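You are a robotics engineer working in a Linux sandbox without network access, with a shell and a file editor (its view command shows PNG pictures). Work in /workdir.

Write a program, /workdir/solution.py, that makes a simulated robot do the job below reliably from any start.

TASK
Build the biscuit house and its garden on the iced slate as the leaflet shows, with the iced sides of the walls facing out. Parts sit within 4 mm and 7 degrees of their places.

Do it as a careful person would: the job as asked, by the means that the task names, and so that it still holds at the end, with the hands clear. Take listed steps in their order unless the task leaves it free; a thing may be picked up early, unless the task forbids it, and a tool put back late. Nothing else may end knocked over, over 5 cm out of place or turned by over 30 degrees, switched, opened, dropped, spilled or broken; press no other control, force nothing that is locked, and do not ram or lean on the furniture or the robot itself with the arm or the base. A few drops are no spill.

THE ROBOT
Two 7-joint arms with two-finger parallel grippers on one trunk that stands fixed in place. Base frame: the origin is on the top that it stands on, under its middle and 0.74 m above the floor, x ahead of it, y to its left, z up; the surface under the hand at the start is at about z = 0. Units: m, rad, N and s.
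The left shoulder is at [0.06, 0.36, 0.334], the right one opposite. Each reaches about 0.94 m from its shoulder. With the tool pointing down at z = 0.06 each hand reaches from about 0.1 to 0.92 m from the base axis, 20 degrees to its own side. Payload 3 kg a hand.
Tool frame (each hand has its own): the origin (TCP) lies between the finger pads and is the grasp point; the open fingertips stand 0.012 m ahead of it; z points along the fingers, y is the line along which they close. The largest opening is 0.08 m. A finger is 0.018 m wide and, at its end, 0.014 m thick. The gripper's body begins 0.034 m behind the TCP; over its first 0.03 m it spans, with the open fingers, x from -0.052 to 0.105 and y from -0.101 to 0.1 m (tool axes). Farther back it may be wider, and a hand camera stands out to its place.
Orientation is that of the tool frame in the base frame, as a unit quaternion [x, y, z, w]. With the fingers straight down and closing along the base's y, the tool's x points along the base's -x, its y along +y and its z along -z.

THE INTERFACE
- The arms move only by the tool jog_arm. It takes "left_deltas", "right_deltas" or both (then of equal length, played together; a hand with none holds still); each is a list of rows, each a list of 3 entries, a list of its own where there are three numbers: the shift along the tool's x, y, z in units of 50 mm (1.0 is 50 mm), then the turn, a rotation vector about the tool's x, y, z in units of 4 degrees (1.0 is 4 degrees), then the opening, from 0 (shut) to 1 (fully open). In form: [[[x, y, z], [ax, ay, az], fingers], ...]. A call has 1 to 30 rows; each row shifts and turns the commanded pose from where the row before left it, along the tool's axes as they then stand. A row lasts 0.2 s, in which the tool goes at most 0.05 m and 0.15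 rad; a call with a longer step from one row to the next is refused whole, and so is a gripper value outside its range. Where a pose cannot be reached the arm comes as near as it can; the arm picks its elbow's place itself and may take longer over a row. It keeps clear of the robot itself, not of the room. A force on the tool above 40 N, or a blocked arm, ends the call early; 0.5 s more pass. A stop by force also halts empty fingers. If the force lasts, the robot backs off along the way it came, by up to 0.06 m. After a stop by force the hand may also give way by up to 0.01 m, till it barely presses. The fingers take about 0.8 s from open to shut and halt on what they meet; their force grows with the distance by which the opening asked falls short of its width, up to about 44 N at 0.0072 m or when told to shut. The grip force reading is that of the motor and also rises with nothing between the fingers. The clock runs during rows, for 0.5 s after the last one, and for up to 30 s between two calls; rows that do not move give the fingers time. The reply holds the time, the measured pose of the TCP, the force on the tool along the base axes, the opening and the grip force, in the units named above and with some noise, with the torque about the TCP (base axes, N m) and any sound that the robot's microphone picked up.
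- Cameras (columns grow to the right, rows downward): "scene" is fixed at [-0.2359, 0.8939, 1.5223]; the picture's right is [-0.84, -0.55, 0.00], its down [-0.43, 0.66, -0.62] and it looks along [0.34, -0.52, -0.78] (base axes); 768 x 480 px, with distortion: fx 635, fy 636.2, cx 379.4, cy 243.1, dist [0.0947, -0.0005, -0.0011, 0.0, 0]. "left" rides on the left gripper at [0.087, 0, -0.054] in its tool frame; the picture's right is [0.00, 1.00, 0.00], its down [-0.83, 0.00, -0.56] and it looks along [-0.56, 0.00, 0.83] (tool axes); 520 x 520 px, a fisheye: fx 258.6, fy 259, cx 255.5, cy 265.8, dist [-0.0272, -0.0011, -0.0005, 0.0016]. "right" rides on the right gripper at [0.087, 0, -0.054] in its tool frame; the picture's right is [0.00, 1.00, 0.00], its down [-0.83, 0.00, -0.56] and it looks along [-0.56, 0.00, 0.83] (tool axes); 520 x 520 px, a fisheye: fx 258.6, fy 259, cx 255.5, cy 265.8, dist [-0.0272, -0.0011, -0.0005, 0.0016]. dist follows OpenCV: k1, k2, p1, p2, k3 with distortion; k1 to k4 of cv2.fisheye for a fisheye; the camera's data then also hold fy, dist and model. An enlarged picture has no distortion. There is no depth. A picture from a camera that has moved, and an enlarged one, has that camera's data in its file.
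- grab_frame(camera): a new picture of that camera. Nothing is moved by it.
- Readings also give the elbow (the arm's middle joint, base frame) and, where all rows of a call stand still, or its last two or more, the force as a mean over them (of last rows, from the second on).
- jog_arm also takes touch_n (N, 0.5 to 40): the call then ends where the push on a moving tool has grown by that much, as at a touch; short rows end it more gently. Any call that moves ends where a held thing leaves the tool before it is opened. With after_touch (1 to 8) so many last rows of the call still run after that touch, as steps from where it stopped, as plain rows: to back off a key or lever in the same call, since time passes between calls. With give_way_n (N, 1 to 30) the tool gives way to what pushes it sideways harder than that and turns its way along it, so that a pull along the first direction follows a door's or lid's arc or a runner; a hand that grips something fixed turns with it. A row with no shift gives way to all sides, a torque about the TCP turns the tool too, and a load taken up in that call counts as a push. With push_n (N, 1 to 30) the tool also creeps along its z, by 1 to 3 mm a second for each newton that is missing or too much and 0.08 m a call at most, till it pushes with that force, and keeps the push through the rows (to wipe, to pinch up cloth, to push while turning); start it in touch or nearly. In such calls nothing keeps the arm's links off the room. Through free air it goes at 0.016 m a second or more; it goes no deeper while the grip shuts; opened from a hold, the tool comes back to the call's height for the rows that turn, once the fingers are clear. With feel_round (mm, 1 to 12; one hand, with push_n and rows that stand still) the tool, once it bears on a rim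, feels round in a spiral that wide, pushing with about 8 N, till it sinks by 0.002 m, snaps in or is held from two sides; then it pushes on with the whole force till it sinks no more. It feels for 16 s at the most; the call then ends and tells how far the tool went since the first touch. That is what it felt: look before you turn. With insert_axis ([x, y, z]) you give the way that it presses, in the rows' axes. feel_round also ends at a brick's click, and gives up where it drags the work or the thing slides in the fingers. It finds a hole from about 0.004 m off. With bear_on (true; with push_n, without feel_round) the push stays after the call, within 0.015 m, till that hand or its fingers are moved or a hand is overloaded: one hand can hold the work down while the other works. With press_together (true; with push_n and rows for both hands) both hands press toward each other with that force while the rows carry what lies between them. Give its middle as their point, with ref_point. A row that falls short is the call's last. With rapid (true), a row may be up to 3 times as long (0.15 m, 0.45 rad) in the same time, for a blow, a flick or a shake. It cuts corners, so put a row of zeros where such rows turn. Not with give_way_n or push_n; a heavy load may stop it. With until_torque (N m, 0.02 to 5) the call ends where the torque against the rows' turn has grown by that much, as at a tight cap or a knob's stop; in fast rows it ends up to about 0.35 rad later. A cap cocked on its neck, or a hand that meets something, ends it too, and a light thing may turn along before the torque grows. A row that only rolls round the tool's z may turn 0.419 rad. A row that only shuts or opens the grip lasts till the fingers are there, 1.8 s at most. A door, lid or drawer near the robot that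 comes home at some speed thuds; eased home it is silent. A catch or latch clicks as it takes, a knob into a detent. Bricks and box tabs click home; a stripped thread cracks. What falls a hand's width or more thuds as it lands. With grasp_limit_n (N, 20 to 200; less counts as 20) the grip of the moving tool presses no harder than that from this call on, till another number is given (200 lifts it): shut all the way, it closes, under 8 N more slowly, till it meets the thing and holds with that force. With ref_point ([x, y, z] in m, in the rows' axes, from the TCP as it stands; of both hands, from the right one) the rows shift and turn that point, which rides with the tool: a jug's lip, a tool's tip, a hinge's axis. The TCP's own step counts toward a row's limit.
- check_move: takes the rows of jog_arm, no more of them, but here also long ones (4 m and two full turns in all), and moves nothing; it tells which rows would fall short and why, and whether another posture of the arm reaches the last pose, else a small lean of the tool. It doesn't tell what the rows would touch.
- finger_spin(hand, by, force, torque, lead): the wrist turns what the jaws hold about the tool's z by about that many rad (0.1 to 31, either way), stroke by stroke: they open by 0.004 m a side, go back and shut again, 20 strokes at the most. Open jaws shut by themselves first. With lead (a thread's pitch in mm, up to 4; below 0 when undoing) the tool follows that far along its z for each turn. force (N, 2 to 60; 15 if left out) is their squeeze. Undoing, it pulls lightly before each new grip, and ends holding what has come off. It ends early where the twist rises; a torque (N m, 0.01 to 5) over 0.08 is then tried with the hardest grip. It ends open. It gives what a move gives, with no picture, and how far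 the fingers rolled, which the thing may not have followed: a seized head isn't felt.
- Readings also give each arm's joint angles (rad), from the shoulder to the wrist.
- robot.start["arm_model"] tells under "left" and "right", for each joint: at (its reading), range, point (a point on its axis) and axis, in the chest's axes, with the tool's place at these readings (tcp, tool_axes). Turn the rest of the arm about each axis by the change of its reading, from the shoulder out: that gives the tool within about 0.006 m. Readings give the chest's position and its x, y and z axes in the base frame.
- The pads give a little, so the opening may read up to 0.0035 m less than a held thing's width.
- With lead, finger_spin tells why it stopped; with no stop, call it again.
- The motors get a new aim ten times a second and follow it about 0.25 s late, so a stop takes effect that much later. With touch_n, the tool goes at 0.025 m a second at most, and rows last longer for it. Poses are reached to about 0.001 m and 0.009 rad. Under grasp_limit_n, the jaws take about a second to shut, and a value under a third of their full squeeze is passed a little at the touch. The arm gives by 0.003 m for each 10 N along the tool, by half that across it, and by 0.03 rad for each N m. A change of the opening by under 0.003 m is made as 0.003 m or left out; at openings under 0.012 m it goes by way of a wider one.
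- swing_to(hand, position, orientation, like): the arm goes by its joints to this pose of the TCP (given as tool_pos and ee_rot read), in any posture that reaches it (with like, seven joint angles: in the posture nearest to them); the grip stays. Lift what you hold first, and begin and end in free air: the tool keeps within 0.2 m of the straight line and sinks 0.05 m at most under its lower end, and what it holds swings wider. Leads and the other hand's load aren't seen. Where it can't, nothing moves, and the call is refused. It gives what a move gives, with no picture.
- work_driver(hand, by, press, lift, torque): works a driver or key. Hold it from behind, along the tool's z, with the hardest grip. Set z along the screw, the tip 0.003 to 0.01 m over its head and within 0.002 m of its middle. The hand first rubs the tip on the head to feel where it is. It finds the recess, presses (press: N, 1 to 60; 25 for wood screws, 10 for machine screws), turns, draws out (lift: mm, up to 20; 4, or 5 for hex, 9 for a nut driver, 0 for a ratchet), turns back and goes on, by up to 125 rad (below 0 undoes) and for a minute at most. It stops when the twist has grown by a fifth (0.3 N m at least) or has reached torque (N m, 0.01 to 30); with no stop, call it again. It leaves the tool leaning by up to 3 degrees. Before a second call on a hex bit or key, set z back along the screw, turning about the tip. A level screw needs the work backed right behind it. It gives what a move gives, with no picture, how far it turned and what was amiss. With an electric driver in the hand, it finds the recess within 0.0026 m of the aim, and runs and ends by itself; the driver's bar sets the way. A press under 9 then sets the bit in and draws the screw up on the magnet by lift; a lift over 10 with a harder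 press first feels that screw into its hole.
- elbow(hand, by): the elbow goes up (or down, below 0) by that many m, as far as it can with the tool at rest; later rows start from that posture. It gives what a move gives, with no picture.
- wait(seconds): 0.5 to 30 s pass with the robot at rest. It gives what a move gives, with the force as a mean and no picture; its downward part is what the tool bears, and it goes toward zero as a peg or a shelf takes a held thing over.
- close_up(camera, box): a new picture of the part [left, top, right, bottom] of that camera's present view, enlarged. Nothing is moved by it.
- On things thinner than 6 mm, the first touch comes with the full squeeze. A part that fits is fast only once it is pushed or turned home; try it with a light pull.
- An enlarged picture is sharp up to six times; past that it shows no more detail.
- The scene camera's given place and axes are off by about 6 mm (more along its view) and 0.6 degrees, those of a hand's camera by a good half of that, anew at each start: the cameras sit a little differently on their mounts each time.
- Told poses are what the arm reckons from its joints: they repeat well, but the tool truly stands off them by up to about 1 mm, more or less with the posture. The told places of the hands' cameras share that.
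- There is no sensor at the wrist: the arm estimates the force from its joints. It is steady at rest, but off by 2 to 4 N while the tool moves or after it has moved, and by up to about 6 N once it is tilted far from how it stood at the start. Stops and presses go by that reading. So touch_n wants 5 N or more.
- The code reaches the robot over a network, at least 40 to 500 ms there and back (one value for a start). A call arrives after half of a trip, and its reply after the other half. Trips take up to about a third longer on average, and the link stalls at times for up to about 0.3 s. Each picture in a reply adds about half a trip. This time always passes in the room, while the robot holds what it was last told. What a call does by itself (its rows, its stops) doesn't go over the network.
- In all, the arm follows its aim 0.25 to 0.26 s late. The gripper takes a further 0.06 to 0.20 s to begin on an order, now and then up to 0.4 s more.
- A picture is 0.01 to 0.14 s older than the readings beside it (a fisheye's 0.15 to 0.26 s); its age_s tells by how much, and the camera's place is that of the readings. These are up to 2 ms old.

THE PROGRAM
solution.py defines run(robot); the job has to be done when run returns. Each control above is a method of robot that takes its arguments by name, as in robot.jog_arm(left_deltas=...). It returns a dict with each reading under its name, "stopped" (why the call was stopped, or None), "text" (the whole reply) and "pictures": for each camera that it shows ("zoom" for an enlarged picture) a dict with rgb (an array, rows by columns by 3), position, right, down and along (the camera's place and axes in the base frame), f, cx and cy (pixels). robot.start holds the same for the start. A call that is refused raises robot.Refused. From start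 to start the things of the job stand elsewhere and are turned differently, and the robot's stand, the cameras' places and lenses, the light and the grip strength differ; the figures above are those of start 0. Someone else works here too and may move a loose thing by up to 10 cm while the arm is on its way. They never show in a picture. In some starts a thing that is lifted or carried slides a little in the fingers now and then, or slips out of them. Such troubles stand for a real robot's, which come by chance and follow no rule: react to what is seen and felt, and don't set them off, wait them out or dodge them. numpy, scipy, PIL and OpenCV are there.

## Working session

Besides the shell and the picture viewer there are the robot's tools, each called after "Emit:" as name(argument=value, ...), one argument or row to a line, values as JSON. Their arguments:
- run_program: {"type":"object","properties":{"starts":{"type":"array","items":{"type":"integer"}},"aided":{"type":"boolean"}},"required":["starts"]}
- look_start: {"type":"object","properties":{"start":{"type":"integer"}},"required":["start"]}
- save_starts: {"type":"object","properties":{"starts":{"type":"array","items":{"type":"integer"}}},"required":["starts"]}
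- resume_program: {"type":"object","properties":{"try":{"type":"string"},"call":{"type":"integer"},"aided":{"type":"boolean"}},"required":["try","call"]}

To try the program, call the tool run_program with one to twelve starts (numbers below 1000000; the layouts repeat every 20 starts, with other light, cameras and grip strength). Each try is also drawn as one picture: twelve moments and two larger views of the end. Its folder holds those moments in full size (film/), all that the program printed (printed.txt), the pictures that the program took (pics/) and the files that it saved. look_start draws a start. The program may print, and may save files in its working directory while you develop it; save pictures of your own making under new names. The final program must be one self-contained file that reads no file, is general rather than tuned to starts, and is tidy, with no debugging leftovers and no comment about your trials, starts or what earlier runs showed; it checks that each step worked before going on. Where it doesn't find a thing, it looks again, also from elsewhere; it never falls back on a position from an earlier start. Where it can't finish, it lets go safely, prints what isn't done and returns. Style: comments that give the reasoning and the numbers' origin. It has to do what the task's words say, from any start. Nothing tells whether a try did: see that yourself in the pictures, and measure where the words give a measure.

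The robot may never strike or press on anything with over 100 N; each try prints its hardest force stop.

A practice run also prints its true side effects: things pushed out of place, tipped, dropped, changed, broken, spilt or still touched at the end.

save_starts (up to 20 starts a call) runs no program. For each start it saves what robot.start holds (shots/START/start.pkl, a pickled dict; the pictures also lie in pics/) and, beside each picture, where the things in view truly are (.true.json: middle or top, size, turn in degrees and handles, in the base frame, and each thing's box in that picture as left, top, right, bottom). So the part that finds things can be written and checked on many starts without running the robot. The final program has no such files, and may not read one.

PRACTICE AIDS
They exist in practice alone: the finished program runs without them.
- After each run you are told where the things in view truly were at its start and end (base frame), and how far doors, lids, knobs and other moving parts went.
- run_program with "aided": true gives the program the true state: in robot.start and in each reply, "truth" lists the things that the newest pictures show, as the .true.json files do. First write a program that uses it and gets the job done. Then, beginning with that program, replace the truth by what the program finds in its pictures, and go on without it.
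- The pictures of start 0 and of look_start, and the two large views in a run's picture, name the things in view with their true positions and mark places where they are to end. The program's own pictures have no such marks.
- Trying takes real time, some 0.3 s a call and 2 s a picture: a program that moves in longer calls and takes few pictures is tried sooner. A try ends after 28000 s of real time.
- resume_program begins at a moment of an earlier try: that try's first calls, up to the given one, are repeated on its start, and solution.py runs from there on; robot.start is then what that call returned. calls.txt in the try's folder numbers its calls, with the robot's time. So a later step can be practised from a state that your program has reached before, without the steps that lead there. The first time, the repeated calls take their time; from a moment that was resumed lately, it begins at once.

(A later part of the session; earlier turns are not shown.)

```bash
cd /workdir && ls src dev | head -150 && wc -l src/*.py && cat dev/mk.sh && cat dev/hooks.py
```

```text
dev:
base.py
cal6.npy
cases.py
dry.py
e1.py
e10.py
e2.py
e3.py
e4.py
e5.py
e6.py
e7.py
e8.py
e9.py
ed.py
hooks.py
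kin.py
lg.py
lib.py
mk.sh
mont.py
o1
o2
p1.py
p10.py
p11.py
p12.py
p13.py
p14.py
p15.py
p2.py
p3.py
p4.py
p5.py
p6.py
p7.py
p8.py
p9.py
resume.txt
skip.py
sol011.py
src_014
t1.py
t10.py
t11.py
t12.py
t13.py
t14.py
t15.py
t16.py
t17.py
t2.py
t20.py
t21.py
t22.py
t23.py
t24.py
t25.py
t3.py
t30.py
t31.py
t32.py
t33.py
t34.py
t35.py
t36.py
t37.py
t38.py
t4.py
t40.py
t41.py
t42.py
t43.py
t44.py
t45.py
t46.py
t47.py
t48.py
t5.py
t50.py
t51.py
t52.py
t53.py
t54.py
t55.py
t56.py
t57.py
t58.py
t59.py
t6.py
t60.py
t61.py
t62.py
t63.py
t64.py
t65.py
t66.py
t67.py
t68.py
t69.py
t70.py
t71.py
t80.py
t81.py
t90.py
t91.py
t92.py
t93.py
t94.py
top.py
vis.py

src:
a_head.py
b_shapes.py
c_kin.py
d_view.py
e_arm.py
f_slate.py
g_parts.py
h_paths.py
i_grasps.py
j_looking.py
k_building.py
   107 src/a_head.py
   359 src/b_shapes.py
   132 src/c_kin.py
   142 src/d_view.py
   170 src/e_arm.py
   212 src/f_slate.py
   459 src/g_parts.py
   184 src/h_paths.py
   332 src/i_grasps.py
   345 src/j_looking.py
   501 src/k_building.py
  2943 total
cd /workdir && cat src/*.py dev/hooks.py $1 > solution.py && python -c "import ast;ast.parse(open('solution.py').read())" && python -m pyflakes solution.py 2>/dev/null | grep -v redefinition | head


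# ---- development hooks
import pickle,time,traceback,os
np.set_printoptions(precision=4,suppress=True,linewidth=200)
LOG=open('log.txt','w');CALLS=[0];T0=time.time();CLOCK=[0]
os.makedirs('k',exist_ok=True)
TROUBLES=[0]
def note(*w):
    TROUBLES[0]+=w[0]=='TROUBLE'
    print('%4d'%CALLS[0],*w,file=LOG,flush=True)
def show(T): return '['+' '.join('%.1f'%v for v in np.r_[T[:3,3]*1000,np.degrees(rotvec_of(T))])+']'
def freeze(v): return {k:x for k,x in v.__dict__.items() if k not in('open_pixels','colour_odds')}|{'lens':v.lens.__dict__,'eye':{k:x for k,x in v.eye.__dict__.items() if k!='lens'},'robot_bodies':v.robot_bodies.__dict__,'rgb':cv2.imencode('.png',v.rgb)[1]}
def keep(tag,kind,pose,views,solids):
    pickle.dump((tag,kind.name,pose,[freeze(v) for v in views],solids.__dict__),open('k/%04d_%s_%s.pkl'%(CALLS[0],tag,kind.name.replace(' ','')),'wb'))
TRACE=open('trace.txt','w')
USUAL=('head pan','clock','left_','right_','chest','stops so far','left joints allow','right joints allow')
CAP=[7500];MAXT=[4]
class Cap(BaseException): pass
_call=Arm.call
def call(self,control,**a):
    CALLS[0]+=1
    if time.time()-T0>CAP[0] or TROUBLES[0]>MAXT[0]: raise Cap()
    try: r=_call(self,control,**a)
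    except Trouble:
        note('SLIP at',control,self.hand,show(self.pose),'other',show(self.other.pose),'clock',CLOCK[0]);raise
    CLOCK[0]=r.get('clock',CLOCK[0])
    odd=[l for l in r['text'].splitlines() if not l.startswith(USUAL)]
    print(CALLS[0],CLOCK[0],round(time.time()-T0),control,self.hand,show(self.pose),self.joints,a.get('like') and np.array(a['like']),self.gap,r.get(self.hand+'_ft_force'),odd if control not in('close_up','grab_frame') else '',file=TRACE,flush=True)
    if control not in('close_up','grab_frame','check_move') and odd: note('   !!',control,self.hand,' | '.join(odd)[:330],'F',r.get(self.hand+'_ft_force'),'gap',self.gap)
    return r
Arm.call=call
_read=Scene.read_bench
def read_bench(self,views):
    keep('survey',WALL,self.slate,views,self.part_solids());_read(self,views)
Scene.read_bench=read_bench
def all_places(b): return b.places
def dump_state(b):
    s=b.scene;P=all_places(b)
    pickle.dump(dict(eyes=[(a.eye.correction,a.eye.white) for a in b.arms],slate=s.slate,boards=s.boards,racks=s.racks.__dict__,room=s.room.__dict__,area=s.area,joints=[a.joints for a in b.arms],
        parts=[(p.kind.name,p.pose,P.index(p.place) if p.place in P else None) for p in s.parts],done=[p.part is not None for p in P]),open('k/%04d_state.pkl'%CALLS[0],'wb'))
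def load_state(b,f):
    d=pickle.load(open(f,'rb'));s=b.scene;P=all_places(b);K={p.kind.name:p.kind for p in P}
    for a,e in zip(b.arms,d['eyes']):a.eye.correction,a.eye.white=e
    s.left_edge=.57;s.slate,s.boards,s.area=d['slate'],d['boards'],d['area'];s.racks=Solids();s.racks.__dict__.update(d['racks']);s.room=Solids();s.room.__dict__.update(d['room'])
    s.parts=[]
    for p,x in zip(P,d['done']):p.part=x or None
    for n,T,i in d['parts']:
        p=Part(K[n],T);s.parts.append(p)
        if i is not None:p.place=P[i];P[i].part=p;P[i].is_done=True
    return d
_fill=Builder.fill
def fill(self,place):
    dump_state(self);note('== FILL',place.kind.name,'clock',CLOCK[0],'real',round(time.time()-T0));return _fill(self,place)
Builder.fill=fill
def layout(robot):
    return min(range(20),key=lambda n:norm(np.subtract(pickle.load(open('/workdir/shots/%d/start.pkl'%n,'rb'))['left_tool_pos'],robot.start['left_tool_pos'])))
_run=run
def run(robot):
    note('cwd',os.getcwd(),'layout',int(os.getcwd().split('start')[-1].split('_')[0])%20)
    try:_run(robot)
    except Cap: note('CAP');print('dev cap')
    except Exception: note(traceback.format_exc());print(traceback.format_exc()[-600:])
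    note('END real',round(time.time()-T0),'cpu',round(time.process_time()),'MB',__import__('resource').getrusage(0).ru_maxrss//1000)
```

```bash
cd /workdir && cat src/k_building.py
```

```text
# ---------------------------------------------------------------- building

TOLERANCE = 0.0032, radians(5.5)    # the task's 4 mm and 7 degrees, less what measuring may be off by
SEATED = 0.003, radians(4)          # a part is let go only this near the end of its way
MENDABLE = 0.008, radians(31)       # a part this near its place is set right without lifting it out
# After a jam the aim is varied by about half the play of a groove, along the slate's axes.
RETRIES = [(0, 0), (0, 0), (0.0007, 0.0007), (-0.0007, -0.0007)]
AWKWARD = 4.5       # the cost of a plan with several clearances near their least
SPARE_MOVES = 32    # two for each part, for staging, mending and mishaps
MOST_SHOVES = 14    # a part that is wedged gives way by only a few millimetres at a time


class Builder:
    def __init__(self, robot):
        by_hand = {}
        for hand in HANDS:
            by_hand[hand] = Arm(hand, robot, by_hand)
        self.arms = list(by_hand.values())
        self.scene = Scene(self.arms)
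        self.pilot = Pilot(self.scene)
        self.lookout = Lookout(self.arms, self.pilot)
        self.steps = leaflet()
        self.places = [place for step in self.steps for place in step]
        self.mishaps = Trouble, robot.Refused
        self.taken_from = None      # for the part in a hand: the arm's postures, its pose and the grasp then
        self.pinched_at = []        # where the fingers have closed since they last let go of something
        self.must_review = self.must_survey = False

    def holder(self):
        return next((arm for arm in self.arms if arm.load), None)

    def prepare(self):
        views = [view for arm in self.arms for view in self.lookout.calibrate(arm)]
        self.lookout.survey(self.places, views)
        self.scene.remember(views)

    def open_places(self):
        """Those of the first step that is not yet done."""
        return next(filter(None, ([place for place in step if not place.is_done] for step in self.steps)), [])

    def build(self):
        """Fills the places in their order. What is built is measured again after a step of several
        parts, after the stars and before any mending; after a mishap the other parts are looked for anew, too."""
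        impasses = 0
        for _ in range(len(self.places) + SPARE_MOVES):
            try:
                views = self.review() if self.must_review else []
                empty = [place for place in self.places if not place.part]
                if self.must_survey and empty and not self.holder():
                    self.lookout.survey(empty, views + self.lookout.all_bench_views(-25 * impasses))
                    self.must_survey = False
                if not (places := self.open_places()):
                    return
                place = min(places, key=lambda place: place.is_deferred)
                self.fill(place)
                impasses = 0
                is_milestone = places == [place] and places not in self.steps or place.kind is STARS[-1]
                if place.part and (is_milestone or not place.is_done):
                    self.must_review = True
            except self.mishaps as mishap:
                note("TROUBLE", mishap)
                impasses += isinstance(mishap, Impasse)
                if impasses == 3:
                    raise
                print("Looking again: %s." % mishap)
                self.must_review = self.must_survey = True

    def errors(self, part, place):
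        return deviation(part.kind, part.pose, self.scene.slate @ place.pose)

    def plan(self, part, way, failures=(), options=None):
        holder = self.holder()
        return plan_move(self.scene, [holder] if holder else self.arms, part, self.scene.slate @ way, failures, options,
                         held=holder and (holder.grasp, holder.gap))

    def best_plan(self, parts, place):
        """The plan for one of these parts to reach the place, by one hand or else by two, and that part.
        Without a plan, it gives the part that has fallen, if any."""
        plans = [(plan, part) for part in parts if (plan := self.plan(part, place.way, place.failures))]
        if plans:
            return min(plans, key=lambda choice: choice[0].cost)
        part = min(parts, key=lambda part: part.pose[2, 2])
        if self.holder() or part.is_upright or part.kind not in PANELS:
            return None, part
        return plan_handover(self.scene, self.arms, part, self.scene.slate @ place.way, place.failures), part

    def fill(self, place):
        """Makes one move towards filling this place."""
        holder = self.holder()
        parts = [holder.load] if holder else [part for part in self.scene.parts if not part.place]
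        parts = [part for part in parts if part.kind is place.kind]
        if holder and (place.part or not parts or len(place.failures) % 2 == 0):
            return self.put_back()      # a second failure calls for a new grasp
        if place.part:
            return self.mend(place.part, place)
        if not parts:
            raise Impasse("no %s was found" % place.kind.name)
        for part in parts:
            if not holder and is_within(self.errors(part, place), MENDABLE):
                return self.judge(part, place)
        plan, part = self.best_plan(parts, place)
        if holder:
            return self.deliver(plan, place) if plan else self.put_back()
        if not (plan or place.is_deferred) and any(other.kind is not place.kind for other in self.open_places()):
            place.is_deferred = True        # taking the step's other parts away may make room
            return
        if (not plan or plan.cost > AWKWARD + 2 * bool(plan.sequel)) and self.ease(part, place, plan):
            return
        if not plan:
            raise Impasse("no grasp suits the %s" % place.kind.name)
        note("PLAN", part.kind.name, plan.arm.hand, round(plan.cost, 2), show(plan.grasp))
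        if self.grip(plan, part):
            self.deliver(self.hand_over(plan, place) if plan.sequel else plan, place)

    def deliver(self, plan, place):
        place.failures.append((plan.arm, plan.grasp))       # it counts as one until it has worked
        self.carry(plan)
        self.put(plan, place, place.way)
        place.failures.pop()

    def hand_over(self, offer, place):
        """Passes the fallen biscuit that one hand has just gripped to the other hand; gives that one's plan."""
        giver, taker, part = offer.arm, offer.arm.other, offer.arm.load
        note("OFFER", part.kind.name, giver.hand, round(offer.cost, 2), show(offer.grasp), show(offer.sequel.grasp))
        place.failures.append((giver, offer.grasp))
        self.carry(offer)
        if part.kind is WALL:
            self.lookout.gauge_aloft(giver)
            if part.pose[2, 1] > 0 and self.lookout.is_upside_down(giver):
                (postures, pose, grasp), flip = self.taken_from, turned(WALL, np.eye(4), pi * Y)
                giver.grasp, self.taken_from = flip @ giver.grasp, (postures, pose @ flip, flip @ grasp)
        offer = plan_handover(self.scene, self.arms, part, self.scene.slate @ place.way, ())
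        taker.set_fingers(TAKING_GAP)
        if not (offer and self.pilot.visit(giver, offer.putting) and self.pilot.go(taker, offer.sequel.taking[0])):
            raise Trouble("the hands can't meet")
        plan, away = offer.sequel, shift(z=-STAND_OFF)
        note("TAKE", round(offer.cost, 2), show(offer.grasp), show(plan.grasp))
        for distance in (0.03, 0.0):
            taker.rest()
            tool = self.lookout.offered(giver)[0] @ plan.grasp
            taker.move(tool @ shift(z=-0.025), tool @ shift(z=-distance), pace=SLOW, guard=GUARD)
        if apart(taker.pose, tool)[0] < 0.004:
            taker.pinch([0])
        note(" took", taker.gap, show(inv(tool) @ taker.pose))
        if not 0.002 < taker.gap < plan.width + 0.004:
            taker.set_fingers(TAKING_GAP)
            taker.move(taker.pose @ away, pace=SLOW)
            raise Trouble("the other hand did not get hold of the %s" % part.kind.name)
        giver.load, taker.load, taker.hold = None, part, (taker.gap, taker.squeeze)
        taker.grasp, self.taken_from = plan.grasp, (plan.putting, self.scene.slate @ place.pose, plan.grasp)
        giver.set_fingers(offer.opening)
        for arm in (giver, taker):
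            arm.move(arm.pose @ shift(z=-0.02), pace=SLOW)
            arm.move(arm.pose @ shift(z=0.02) @ away)
        place.failures.pop()
        return plan

    def mend(self, part, place):
        """Takes a part that sits a little off, lifts it by 2 mm and sets it right."""
        seat = nearest_turn(part.kind, inv(self.scene.slate) @ part.pose, place.pose)
        way = [raised(seat, 0.002)] * 2 + [seat]
        plan = self.plan(part, way, options=grasps(part, seated_grips(part.kind)))
        note("MEND", part.kind.name, np.round(self.errors(part, place), 4), plan and (plan.arm.hand, round(plan.cost, 2), show(plan.grasp)))
        if not plan and self.clear_round(part):
            return
        place.mendings += 1 if plan else 2
        if not plan:
            self.judge(part, place)
        elif self.grip(plan, part):
            self.put(plan, place, way)

    def ease(self, part, place, awkward_plan):
        """Prepares a part that no grasp brings to its place, or only an awkward one: it is set down
        elsewhere, a neighbour is taken out of the way, or it is shoved into the open. Tells whether
        one of these was tried."""
        scene, seat = self.scene, (self.scene.slate @ place.pose)[:3, 3]

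        def is_easier():
            plan = self.best_plan([part], place)[0]
            return plan and (not awkward_plan or plan.cost < awkward_plan.cost - 1)

        if part.kind is STICK and abs(part.pose[2, 2]) < 0.1:       # either end may be its top
            scene.lay(part, turned(STICK, part.pose, pi * X))
            if is_easier():
                return True
        if part.kind is ROLL and self.draw_out(part, is_easier) or not awkward_plan and self.stage(part, is_easier):
            return True
        for neighbour in self.loose_parts_round(part):
            if min(norm(neighbour.middle - spot) for spot in (part.middle, seat)) < 0.15 + part.kind.radius:
                scene.parts.remove(neighbour)
                is_in_the_way = is_easier()
                scene.parts.append(neighbour)
                if is_in_the_way and self.stage(neighbour, is_easier):
                    return True
        place.shoves += 1
        is_low = part.kind in STARS or part.pose[2, 2] < 0.9
        if is_low and place.shoves <= (3 if awkward_plan else MOST_SHOVES) and self.shove(part):
            return True
        # It may take more than one neighbour to make room. The last resort is a shove that may topple
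        # the part, or that promises nothing better than a change.
        return not awkward_plan and (self.clear_round(part) or place.shoves <= MOST_SHOVES and self.shove(part, -0.05))

    def loose_parts_round(self, part):
        return sorted((other for other in self.scene.parts if other.kind.is_loose and not other.place and other is not part),
                      key=lambda other: norm(other.middle - part.middle))

    def clear_round(self, part):
        """Takes a loose thing out of a hand's reach of this part, or shoves it off if it lies right there.
        Tells whether there was a way to try that."""
        for other in self.loose_parts_round(part):
            distance = norm(other.middle - part.middle)
            if distance < 0.19 and self.stage(other, lambda: norm(other.middle - part.middle) > 0.2) \
                    or distance < part.kind.radius + other.kind.radius and self.shove(other):
                return True
        return False

    def stage(self, part, is_helpful):
        """Moves a part to a free spot, upright or lying, if there is one where that helps."""
        scene, kind, start, flat = self.scene, part.kind, part.pose, lying_flat(part)
        points = apply(flat, kind.mesh.points)
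        lying = shift(*-points.mean(0)[:2], -points[:, 2].min()) @ flat
        stances = [np.eye(4)] * (kind.is_loose or kind in (ROOF, ROLL))
        stances += [turn(a * Z) @ lying for a in around(8) if (kind.is_round or kind in PANELS) and start[2, 2] < 0.9]
        solids = scene.solids(without=part) + scene.columns
        options = sorted(((grasp, width, cost) for grasp, width, cost in any_grasps(part)
                          if np.isfinite(crowding([start @ grasp], width + 0.006, solids))), key=lambda option: option[2])
        for spot, stance in itertools.product(scene.free_spots(part)[:6] if options else [], stances):
            stop = shift(*spot) @ stance
            way = [inv(scene.slate) @ raised(stop, height) for height in (0.015, 0.006, 0.001)]
            plan = self.plan(part, way, options=options[:80] if kind in PANELS else None)
            scene.lay(part, stop)
            helps, part.pose = plan and plan.cost < AWKWARD + 2 * (kind in PANELS) and is_helpful(), start
            if helps:
                note("STAGE", kind.name, plan.arm.hand, round(plan.cost, 2), np.round(spot, 3), show(plan.grasp))
                if self.grip(plan, part):
                    self.lift(plan.arm)
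                    self.set_down(plan.putting, plan.arm.kinematics.forward(plan.putting[-1])[0][0])
                return True
        return False

    def draw_out(self, part, is_helpful):
        """Draws the roll along its rests by an end, if that helps: a light pinch there would not carry it.
        Once past the farther rest, it tips down to the board by about 6 degrees."""
        scene, start = self.scene, part.pose
        is_on_rests = part.is_upright and start[2, 3] - scene.floor(part.middle) > ROLL.rest / 2
        for length in (0.055, -0.055, 0.032, -0.032):
            stop = shift(*length * level(yaw_of(start))) @ start
            way = [raised(pose, 0.001) for pose in (start, blend(start, stop, 0.5), stop)]
            plan = plan_move(scene, self.arms, part, way, options=grasps(part, roll_grips(math.copysign(0.055, length))))
            tipped = turn(is_on_rests * np.sign(length * (abs(length) - ROLL_RESTS)) * radians(6) * Y)
            scene.lay(part, stop @ tipped)
            helps, part.pose = plan and is_helpful(), start
            if helps:
                note("DRAW", plan.arm.hand, round(plan.cost, 2), length, show(plan.grasp))
                if self.grip(plan, part):
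                    arm = plan.arm
                    arm.move(*(pose @ inv(start) @ arm.pose for pose in way), pace=SLOW, guard=2 * GUARD)
                    scene.lay(part, raised(arm.pose @ inv(arm.grasp), -0.002) @ tipped)
                    scene.parts.append(part)
                    self.let_go(arm, plan.opening)
                return True
        return False

    def shove(self, part, least_gain=0.005):
        """Moves a part into the open with a fingertip; tells whether there was a way to try that."""
        plan, step = plan_shove(self.scene, self.arms, part, least_gain)
        if not plan:
            return False
        note("SHOVE", part.kind.name, plan.arm.hand, round(plan.cost, 2), step.round(3), show(part.pose @ plan.grasp), plan.opening)
        arm, pose, planned, is_on_top = plan.arm, part.pose, part.pose @ plan.grasp, not plan.width
        touched = min(part.kind.mesh.points, key=fingers(plan.opening).at(plan.grasp).distance)
        self.approach(plan, part, raised(planned, APPROACH))
        self.scene.dead_ends.append((arm, planned))     # should the part stay where it is
        tool = shift(*apply(part.pose - pose, part.kind.middle if is_on_top else touched)) @ planned
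        self.descend(arm, raised(tool, 0.008 * is_on_top), part)
        if is_on_top:
            arm.move(raised(tool, -0.004), pace=CREEP, guard=GUARD)
            note(" touch", show(inv(shift(*tool[:3, 3])) @ shift(*arm.pose[:3, 3])))
            tool = raised(arm.pose, -0.0012)        # about 5 N, by the arm's give
        arm.move(tool, shift(*step) @ tool, pace=SLOW, guard=GUARD * (3 if is_on_top else 1))
        part.pose = shift(*arm.pose[:2, 3] - tool[:2, 3]) @ part.pose
        arm.move(shift(*0.01 * Z - 0.003 * unit(step)) @ arm.pose, pace=SLOW)
        arm.move(raised(arm.pose, APPROACH))
        self.must_review = self.must_survey = True
        return True

    def approach(self, plan, part, tool, pinches=()):
        """Brings the hand to this pose over the part, and measures the part from there."""
        is_there = self.pilot.visit(plan.arm, plan.taking)
        if is_there and pinches:
            plan.arm.set_exactly(pinches[-1] + round(plan.opening - pinches[-1], 3))
        else:
            plan.arm.opening = plan.opening
        if not (is_there and (plan.arm.move(tool) or plan.arm.move(tool, pace=SLOW, guard=GUARD))):
            self.scene.dead_ends.append((plan.arm, tool))
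            raise Trouble("the way to the %s is blocked" % part.kind.name)
        if not self.lookout.confirm(plan.arm, part):
            self.scene.dead_ends.append((plan.arm, tool))
            if not part.place:
                self.scene.parts.remove(part)
            raise Trouble("the %s is no longer where it was seen" % part.kind.name)

    def descend(self, arm, tool, part):
        """The last of the way to a part. The force reading may jump by itself, but not twice at one spot."""
        if not any(arm.move(tool, pace=SLOW, guard=GUARD) or apart(arm.pose, tool)[0] < 0.002 for _ in range(2)):
            self.scene.dead_ends.append((arm, tool))
            arm.move(backed_off(arm.pose, APPROACH))
            raise Trouble("the hand met something on its way to the %s" % part.kind.name)

    def grip(self, plan, part):
        """Closes the fingers on the part. Gives False if it lies so differently that the plan is void."""
        arm, planned, name = plan.arm, part.pose, part.kind.name
        # Each pinch that has left the part lying here makes the next one deeper.
        deeper = 0.0003 * sum(norm(spot - part.middle) < 0.005 for spot in self.pinched_at)
        pinches = [plan.width - short - deeper for short in part.kind.pinches]
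        self.approach(plan, part, backed_off(part.pose @ plan.grasp, APPROACH), pinches)
        tool = part.pose @ plan.grasp
        if part.kind in (STICK, SNOWMAN) and part.is_upright:       # its own turn doesn't matter
            tool = shift(*part.pose[:3, 3] - planned[:3, 3]) @ planned @ plan.grasp
        solids = self.scene.solids(without=part).grown(-0.001)      # measuring again shifts it by about that
        if not is_within(apart(tool, planned @ plan.grasp), (0.006, radians(8))) \
                or np.isinf(crowding([tool], arm.opening, solids, part.solids)):
            return False
        arm.move(backed_off(tool, 0.025))
        arm.settle(backed_off(tool, 0.025), 0.0007)
        self.descend(arm, tool, part)
        arm.pinch(pinches or [0])
        note(" grip", round(arm.gap, 4), plan.width, show(inv(tool) @ arm.pose))
        if not 0.8 * plan.width - 0.003 < arm.gap < plan.width + 0.004:
            self.let_go(arm, plan.opening)
            raise Trouble("the fingers did not get hold of the %s" % name)
        arm.load, arm.grasp, arm.hold = part, inv(part.pose) @ arm.pose, (arm.gap, arm.squeeze)
        self.taken_from = plan.taking, part.pose, arm.grasp
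        self.pinched_at.append(part.middle)
        self.scene.parts.remove(part)
        if part.place:
            part.place.part, part.place = None, None
        return True

    def lift(self, arm):
        """Draws the part slowly out of its rack, and takes it up to the top of the hand's way down."""
        top = arm.kinematics.forward(self.taken_from[0][0])[0][0]
        if arm.pose[2, 3] < top[2, 3] - 0.025:
            arm.move(raised(arm.pose, 0.02), pace=SLOW)
            arm.move(raised(arm.pose, top[2, 3] - arm.pose[2, 3]))

    def carry(self, plan):
        self.lift(plan.arm)
        if not self.pilot.visit(plan.arm, plan.putting):
            raise Trouble("the way to the slate is blocked")

    def let_go(self, arm, opening):
        arm.load, self.pinched_at = None, []
        arm.set_fingers(max(opening, 0.016))
        arm.move(backed_off(arm.pose, 0.025), pace=SLOW)
        arm.move(backed_off(arm.pose, APPROACH - 0.025))

    def put_back(self):
        """Returns the part in the hand to where it was taken. The hand finds its old pose more exactly
        than a picture tells the grasp, so that only counts where the part has clearly slid."""
        postures, pose, grasp = self.taken_from
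        if not is_within(apart(grasp, self.holder().grasp), (0.004, radians(4))):
            grasp = self.holder().grasp
        self.set_down(postures, raised(pose @ grasp, 0.001))

    def set_down(self, postures, tool):
        """Sets the part in the hand down on the bench, or into its rack, at this pose of the tool."""
        arm = self.holder()
        part = arm.load
        note("SET DOWN", part.kind.name)
        if not self.pilot.visit(arm, postures):
            raise Trouble("the way to the bench is blocked")
        arm.move(raised(tool, min(0.09, arm.pose[2, 3] - tool[2, 3])))
        if arm.move(raised(tool, 0.025), pace=SLOW, guard=GUARD):
            arm.settle(raised(tool, 0.025))
        if not arm.move(tool, pace=CREEP, guard=GUARD) and not part.kind.is_loose and is_upright(tool @ inv(arm.grasp)):
            arm.feel_in()
        self.scene.lay(part, arm.pose @ inv(arm.grasp))
        self.scene.parts.append(part)
        self.let_go(arm, arm.gap + 2 * RELEASE_ROOM + 0.002)

    def put(self, plan, place, way):
        """Lowers the part in the hand along this way, lets it go at its end and looks at it there."""
        arm, part, scene = plan.arm, plan.arm.load, self.scene
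        kind = part.kind
        planned = arm.kinematics.forward(plan.putting[-1])[0][0]

        def tool_at(pose):
            return min((scene.slate @ pose @ turn(angle * Z) @ arm.grasp for angle in kind.turns),
                       key=lambda tool: apart(tool, planned)[1])

        def is_at(pose, limits):
            return is_within(apart(arm.pose, tool_at(pose)), limits)

        def bring(*poses, pace=SLOW):
            """A part that sits far otherwise than planned would take the hand among the other things."""
            if not is_within(apart(tool_at(end), planned), (0.025, radians(20))) \
                    or np.isinf(crowding([backed_off(tool_at(end), 0.002)], arm.gap + 0.002, scene.solids())):
                raise Trouble("the %s has shifted in the fingers" % kind.name)
            return arm.move(*map(tool_at, poses), pace=pace, guard=None if pace == FAST else GUARD)

        *upper, hover, mouth, end = way
        self.lookout.post_watcher(arm, Part(kind, scene.slate @ place.pose), np.r_[[arm.joints], plan.putting])
        self.lookout.gauge(arm, is_known=False)
        if kind in STARS and way is place.way:
            end = raised(place.pose, star_drop(kind, arm.grasp))
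        if arm.pose[2, 3] > tool_at(way[0])[2, 3] + 0.02 and not bring(raised(way[0], 0.015), pace=FAST):
            raise Trouble("the way down to the slate is blocked")
        for pose in upper:
            bring(pose)
        for offset in RETRIES:
            for _ in range(3):
                bring(hover)
                views = self.lookout.gauge(arm)
                if is_at(hover, (0.002, radians(2))):
                    break
            aim = shift(*offset) @ self.stick_offset(place, views)
            bring(aim @ mouth)
            arm.settle(tool_at(aim @ mouth))
            bring(aim @ blend(mouth, end, min(1, 0.010 / apart(mouth, end)[0])), end, pace=CREEP)
            if place.is_slot and arm.pose[2, 3] > tool_at(end)[2, 3] + 0.003:
                arm.feel_in()
            self.lookout.gauge(arm)
            note(" seated", kind.name, show(inv(tool_at(end) @ inv(arm.grasp)) @ part.pose))
            if is_within(deviation(kind, part.pose, scene.slate @ end), SEATED):
                break
            arm.move(raised(arm.pose, mouth[2, 3] - (inv(scene.slate) @ part.pose)[2, 3]), pace=SLOW)
        else:
            raise Trouble("the %s does not go into its place" % kind.name)
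        if not place.is_slot and not is_at(end, (0.001, radians(1.5))):
            arm.move(tool_at(end), pace=CREEP, guard=GUARD)
        part.pose = scene.slate @ place.pose @ inv(end) @ inv(scene.slate) @ arm.pose @ inv(arm.grasp)
        scene.parts.append(part)
        self.let_go(arm, arm.gap + 2 * RELEASE_ROOM + 0.002)
        if not self.lookout.inspect(arm, part, place):
            raise Trouble("the %s did not stay in its place" % kind.name)
        self.judge(part, place)

    def stick_offset(self, place, views):
        """For a part of the tree: how far the stick's top leans off the socket, in the slate's frame."""
        if not (self.scene.trunk() and place.is_in_tree):
            return np.eye(4)
        self.lookout.measure_trunk(views, self.holder().load.solids)
        top = apply(inv(self.scene.slate) @ self.scene.trunk().pose, (STICK_TOP - SEAT) * Z)
        return shift(*top[:2] - SOCKET)

    def judge(self, part, place):
        """Counts a place as done if its part sits well, or if it sits near and mending has been tried enough."""
        errors = self.errors(part, place)
        place.part, part.place = (part, place) if is_within(errors, MENDABLE) else (None, None)
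        place.is_done = is_within(errors, MENDABLE if place.mendings > 1 else TOLERANCE)
        note(" JUDGE", part.kind.name, show(inv(self.scene.slate @ place.pose) @ part.pose), np.round(errors, 4), place.is_done)

    def review(self):
        """Measures all that is built from several sides, and opens the places again where it is amiss.
        Walls under a roof can't be seen, but they can't have been moved either; nor can a star have left
        the stick. Gives the views."""
        if self.holder():
            self.pilot.go(self.holder(), PARKING[0])
        views = self.lookout.slate_views()
        built = [place for place in self.places if place.part]
        kinds = [place.kind for place in built]
        for place in built:
            if place.kind is WALL and ROOF in kinds:
                continue
            if place.kind is STICK and STARS[0] in kinds:
                self.lookout.measure_trunk(views, Solids())
            elif self.lookout.remeasure(place.part, place, views):
                self.judge(place.part, place)
            elif place.kind not in STARS:
                self.scene.parts.remove(place.part)
                place.part, place.is_done, self.must_survey = None, False, True
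        self.must_review = False
        return views

    def finish(self):
        """Lets go of what is still held, takes the hands away and tells what is amiss."""
        try:
            if self.holder():
                self.put_back()
            for arm in self.arms:
                self.pilot.go(arm, PARKING[0])
        except self.mishaps as mishap:
            print("While clearing away: %s." % mishap)
        for place in self.places:
            if not place.part:
                print("Not done: the %s is not in its place." % place.kind.name)
            elif not is_within(errors := self.errors(place.part, place), TOLERANCE):
                print("In doubt: the %s seems %.1f mm and %.0f degrees off."
                      % (place.kind.name, 1000 * errors[0], math.degrees(errors[1])))


def run(robot):
    builder = Builder(robot)
    try:
        builder.prepare()
        builder.build()
    except builder.mishaps as mishap:
        print("Stopped: %s." % mishap)
    builder.finish()
```

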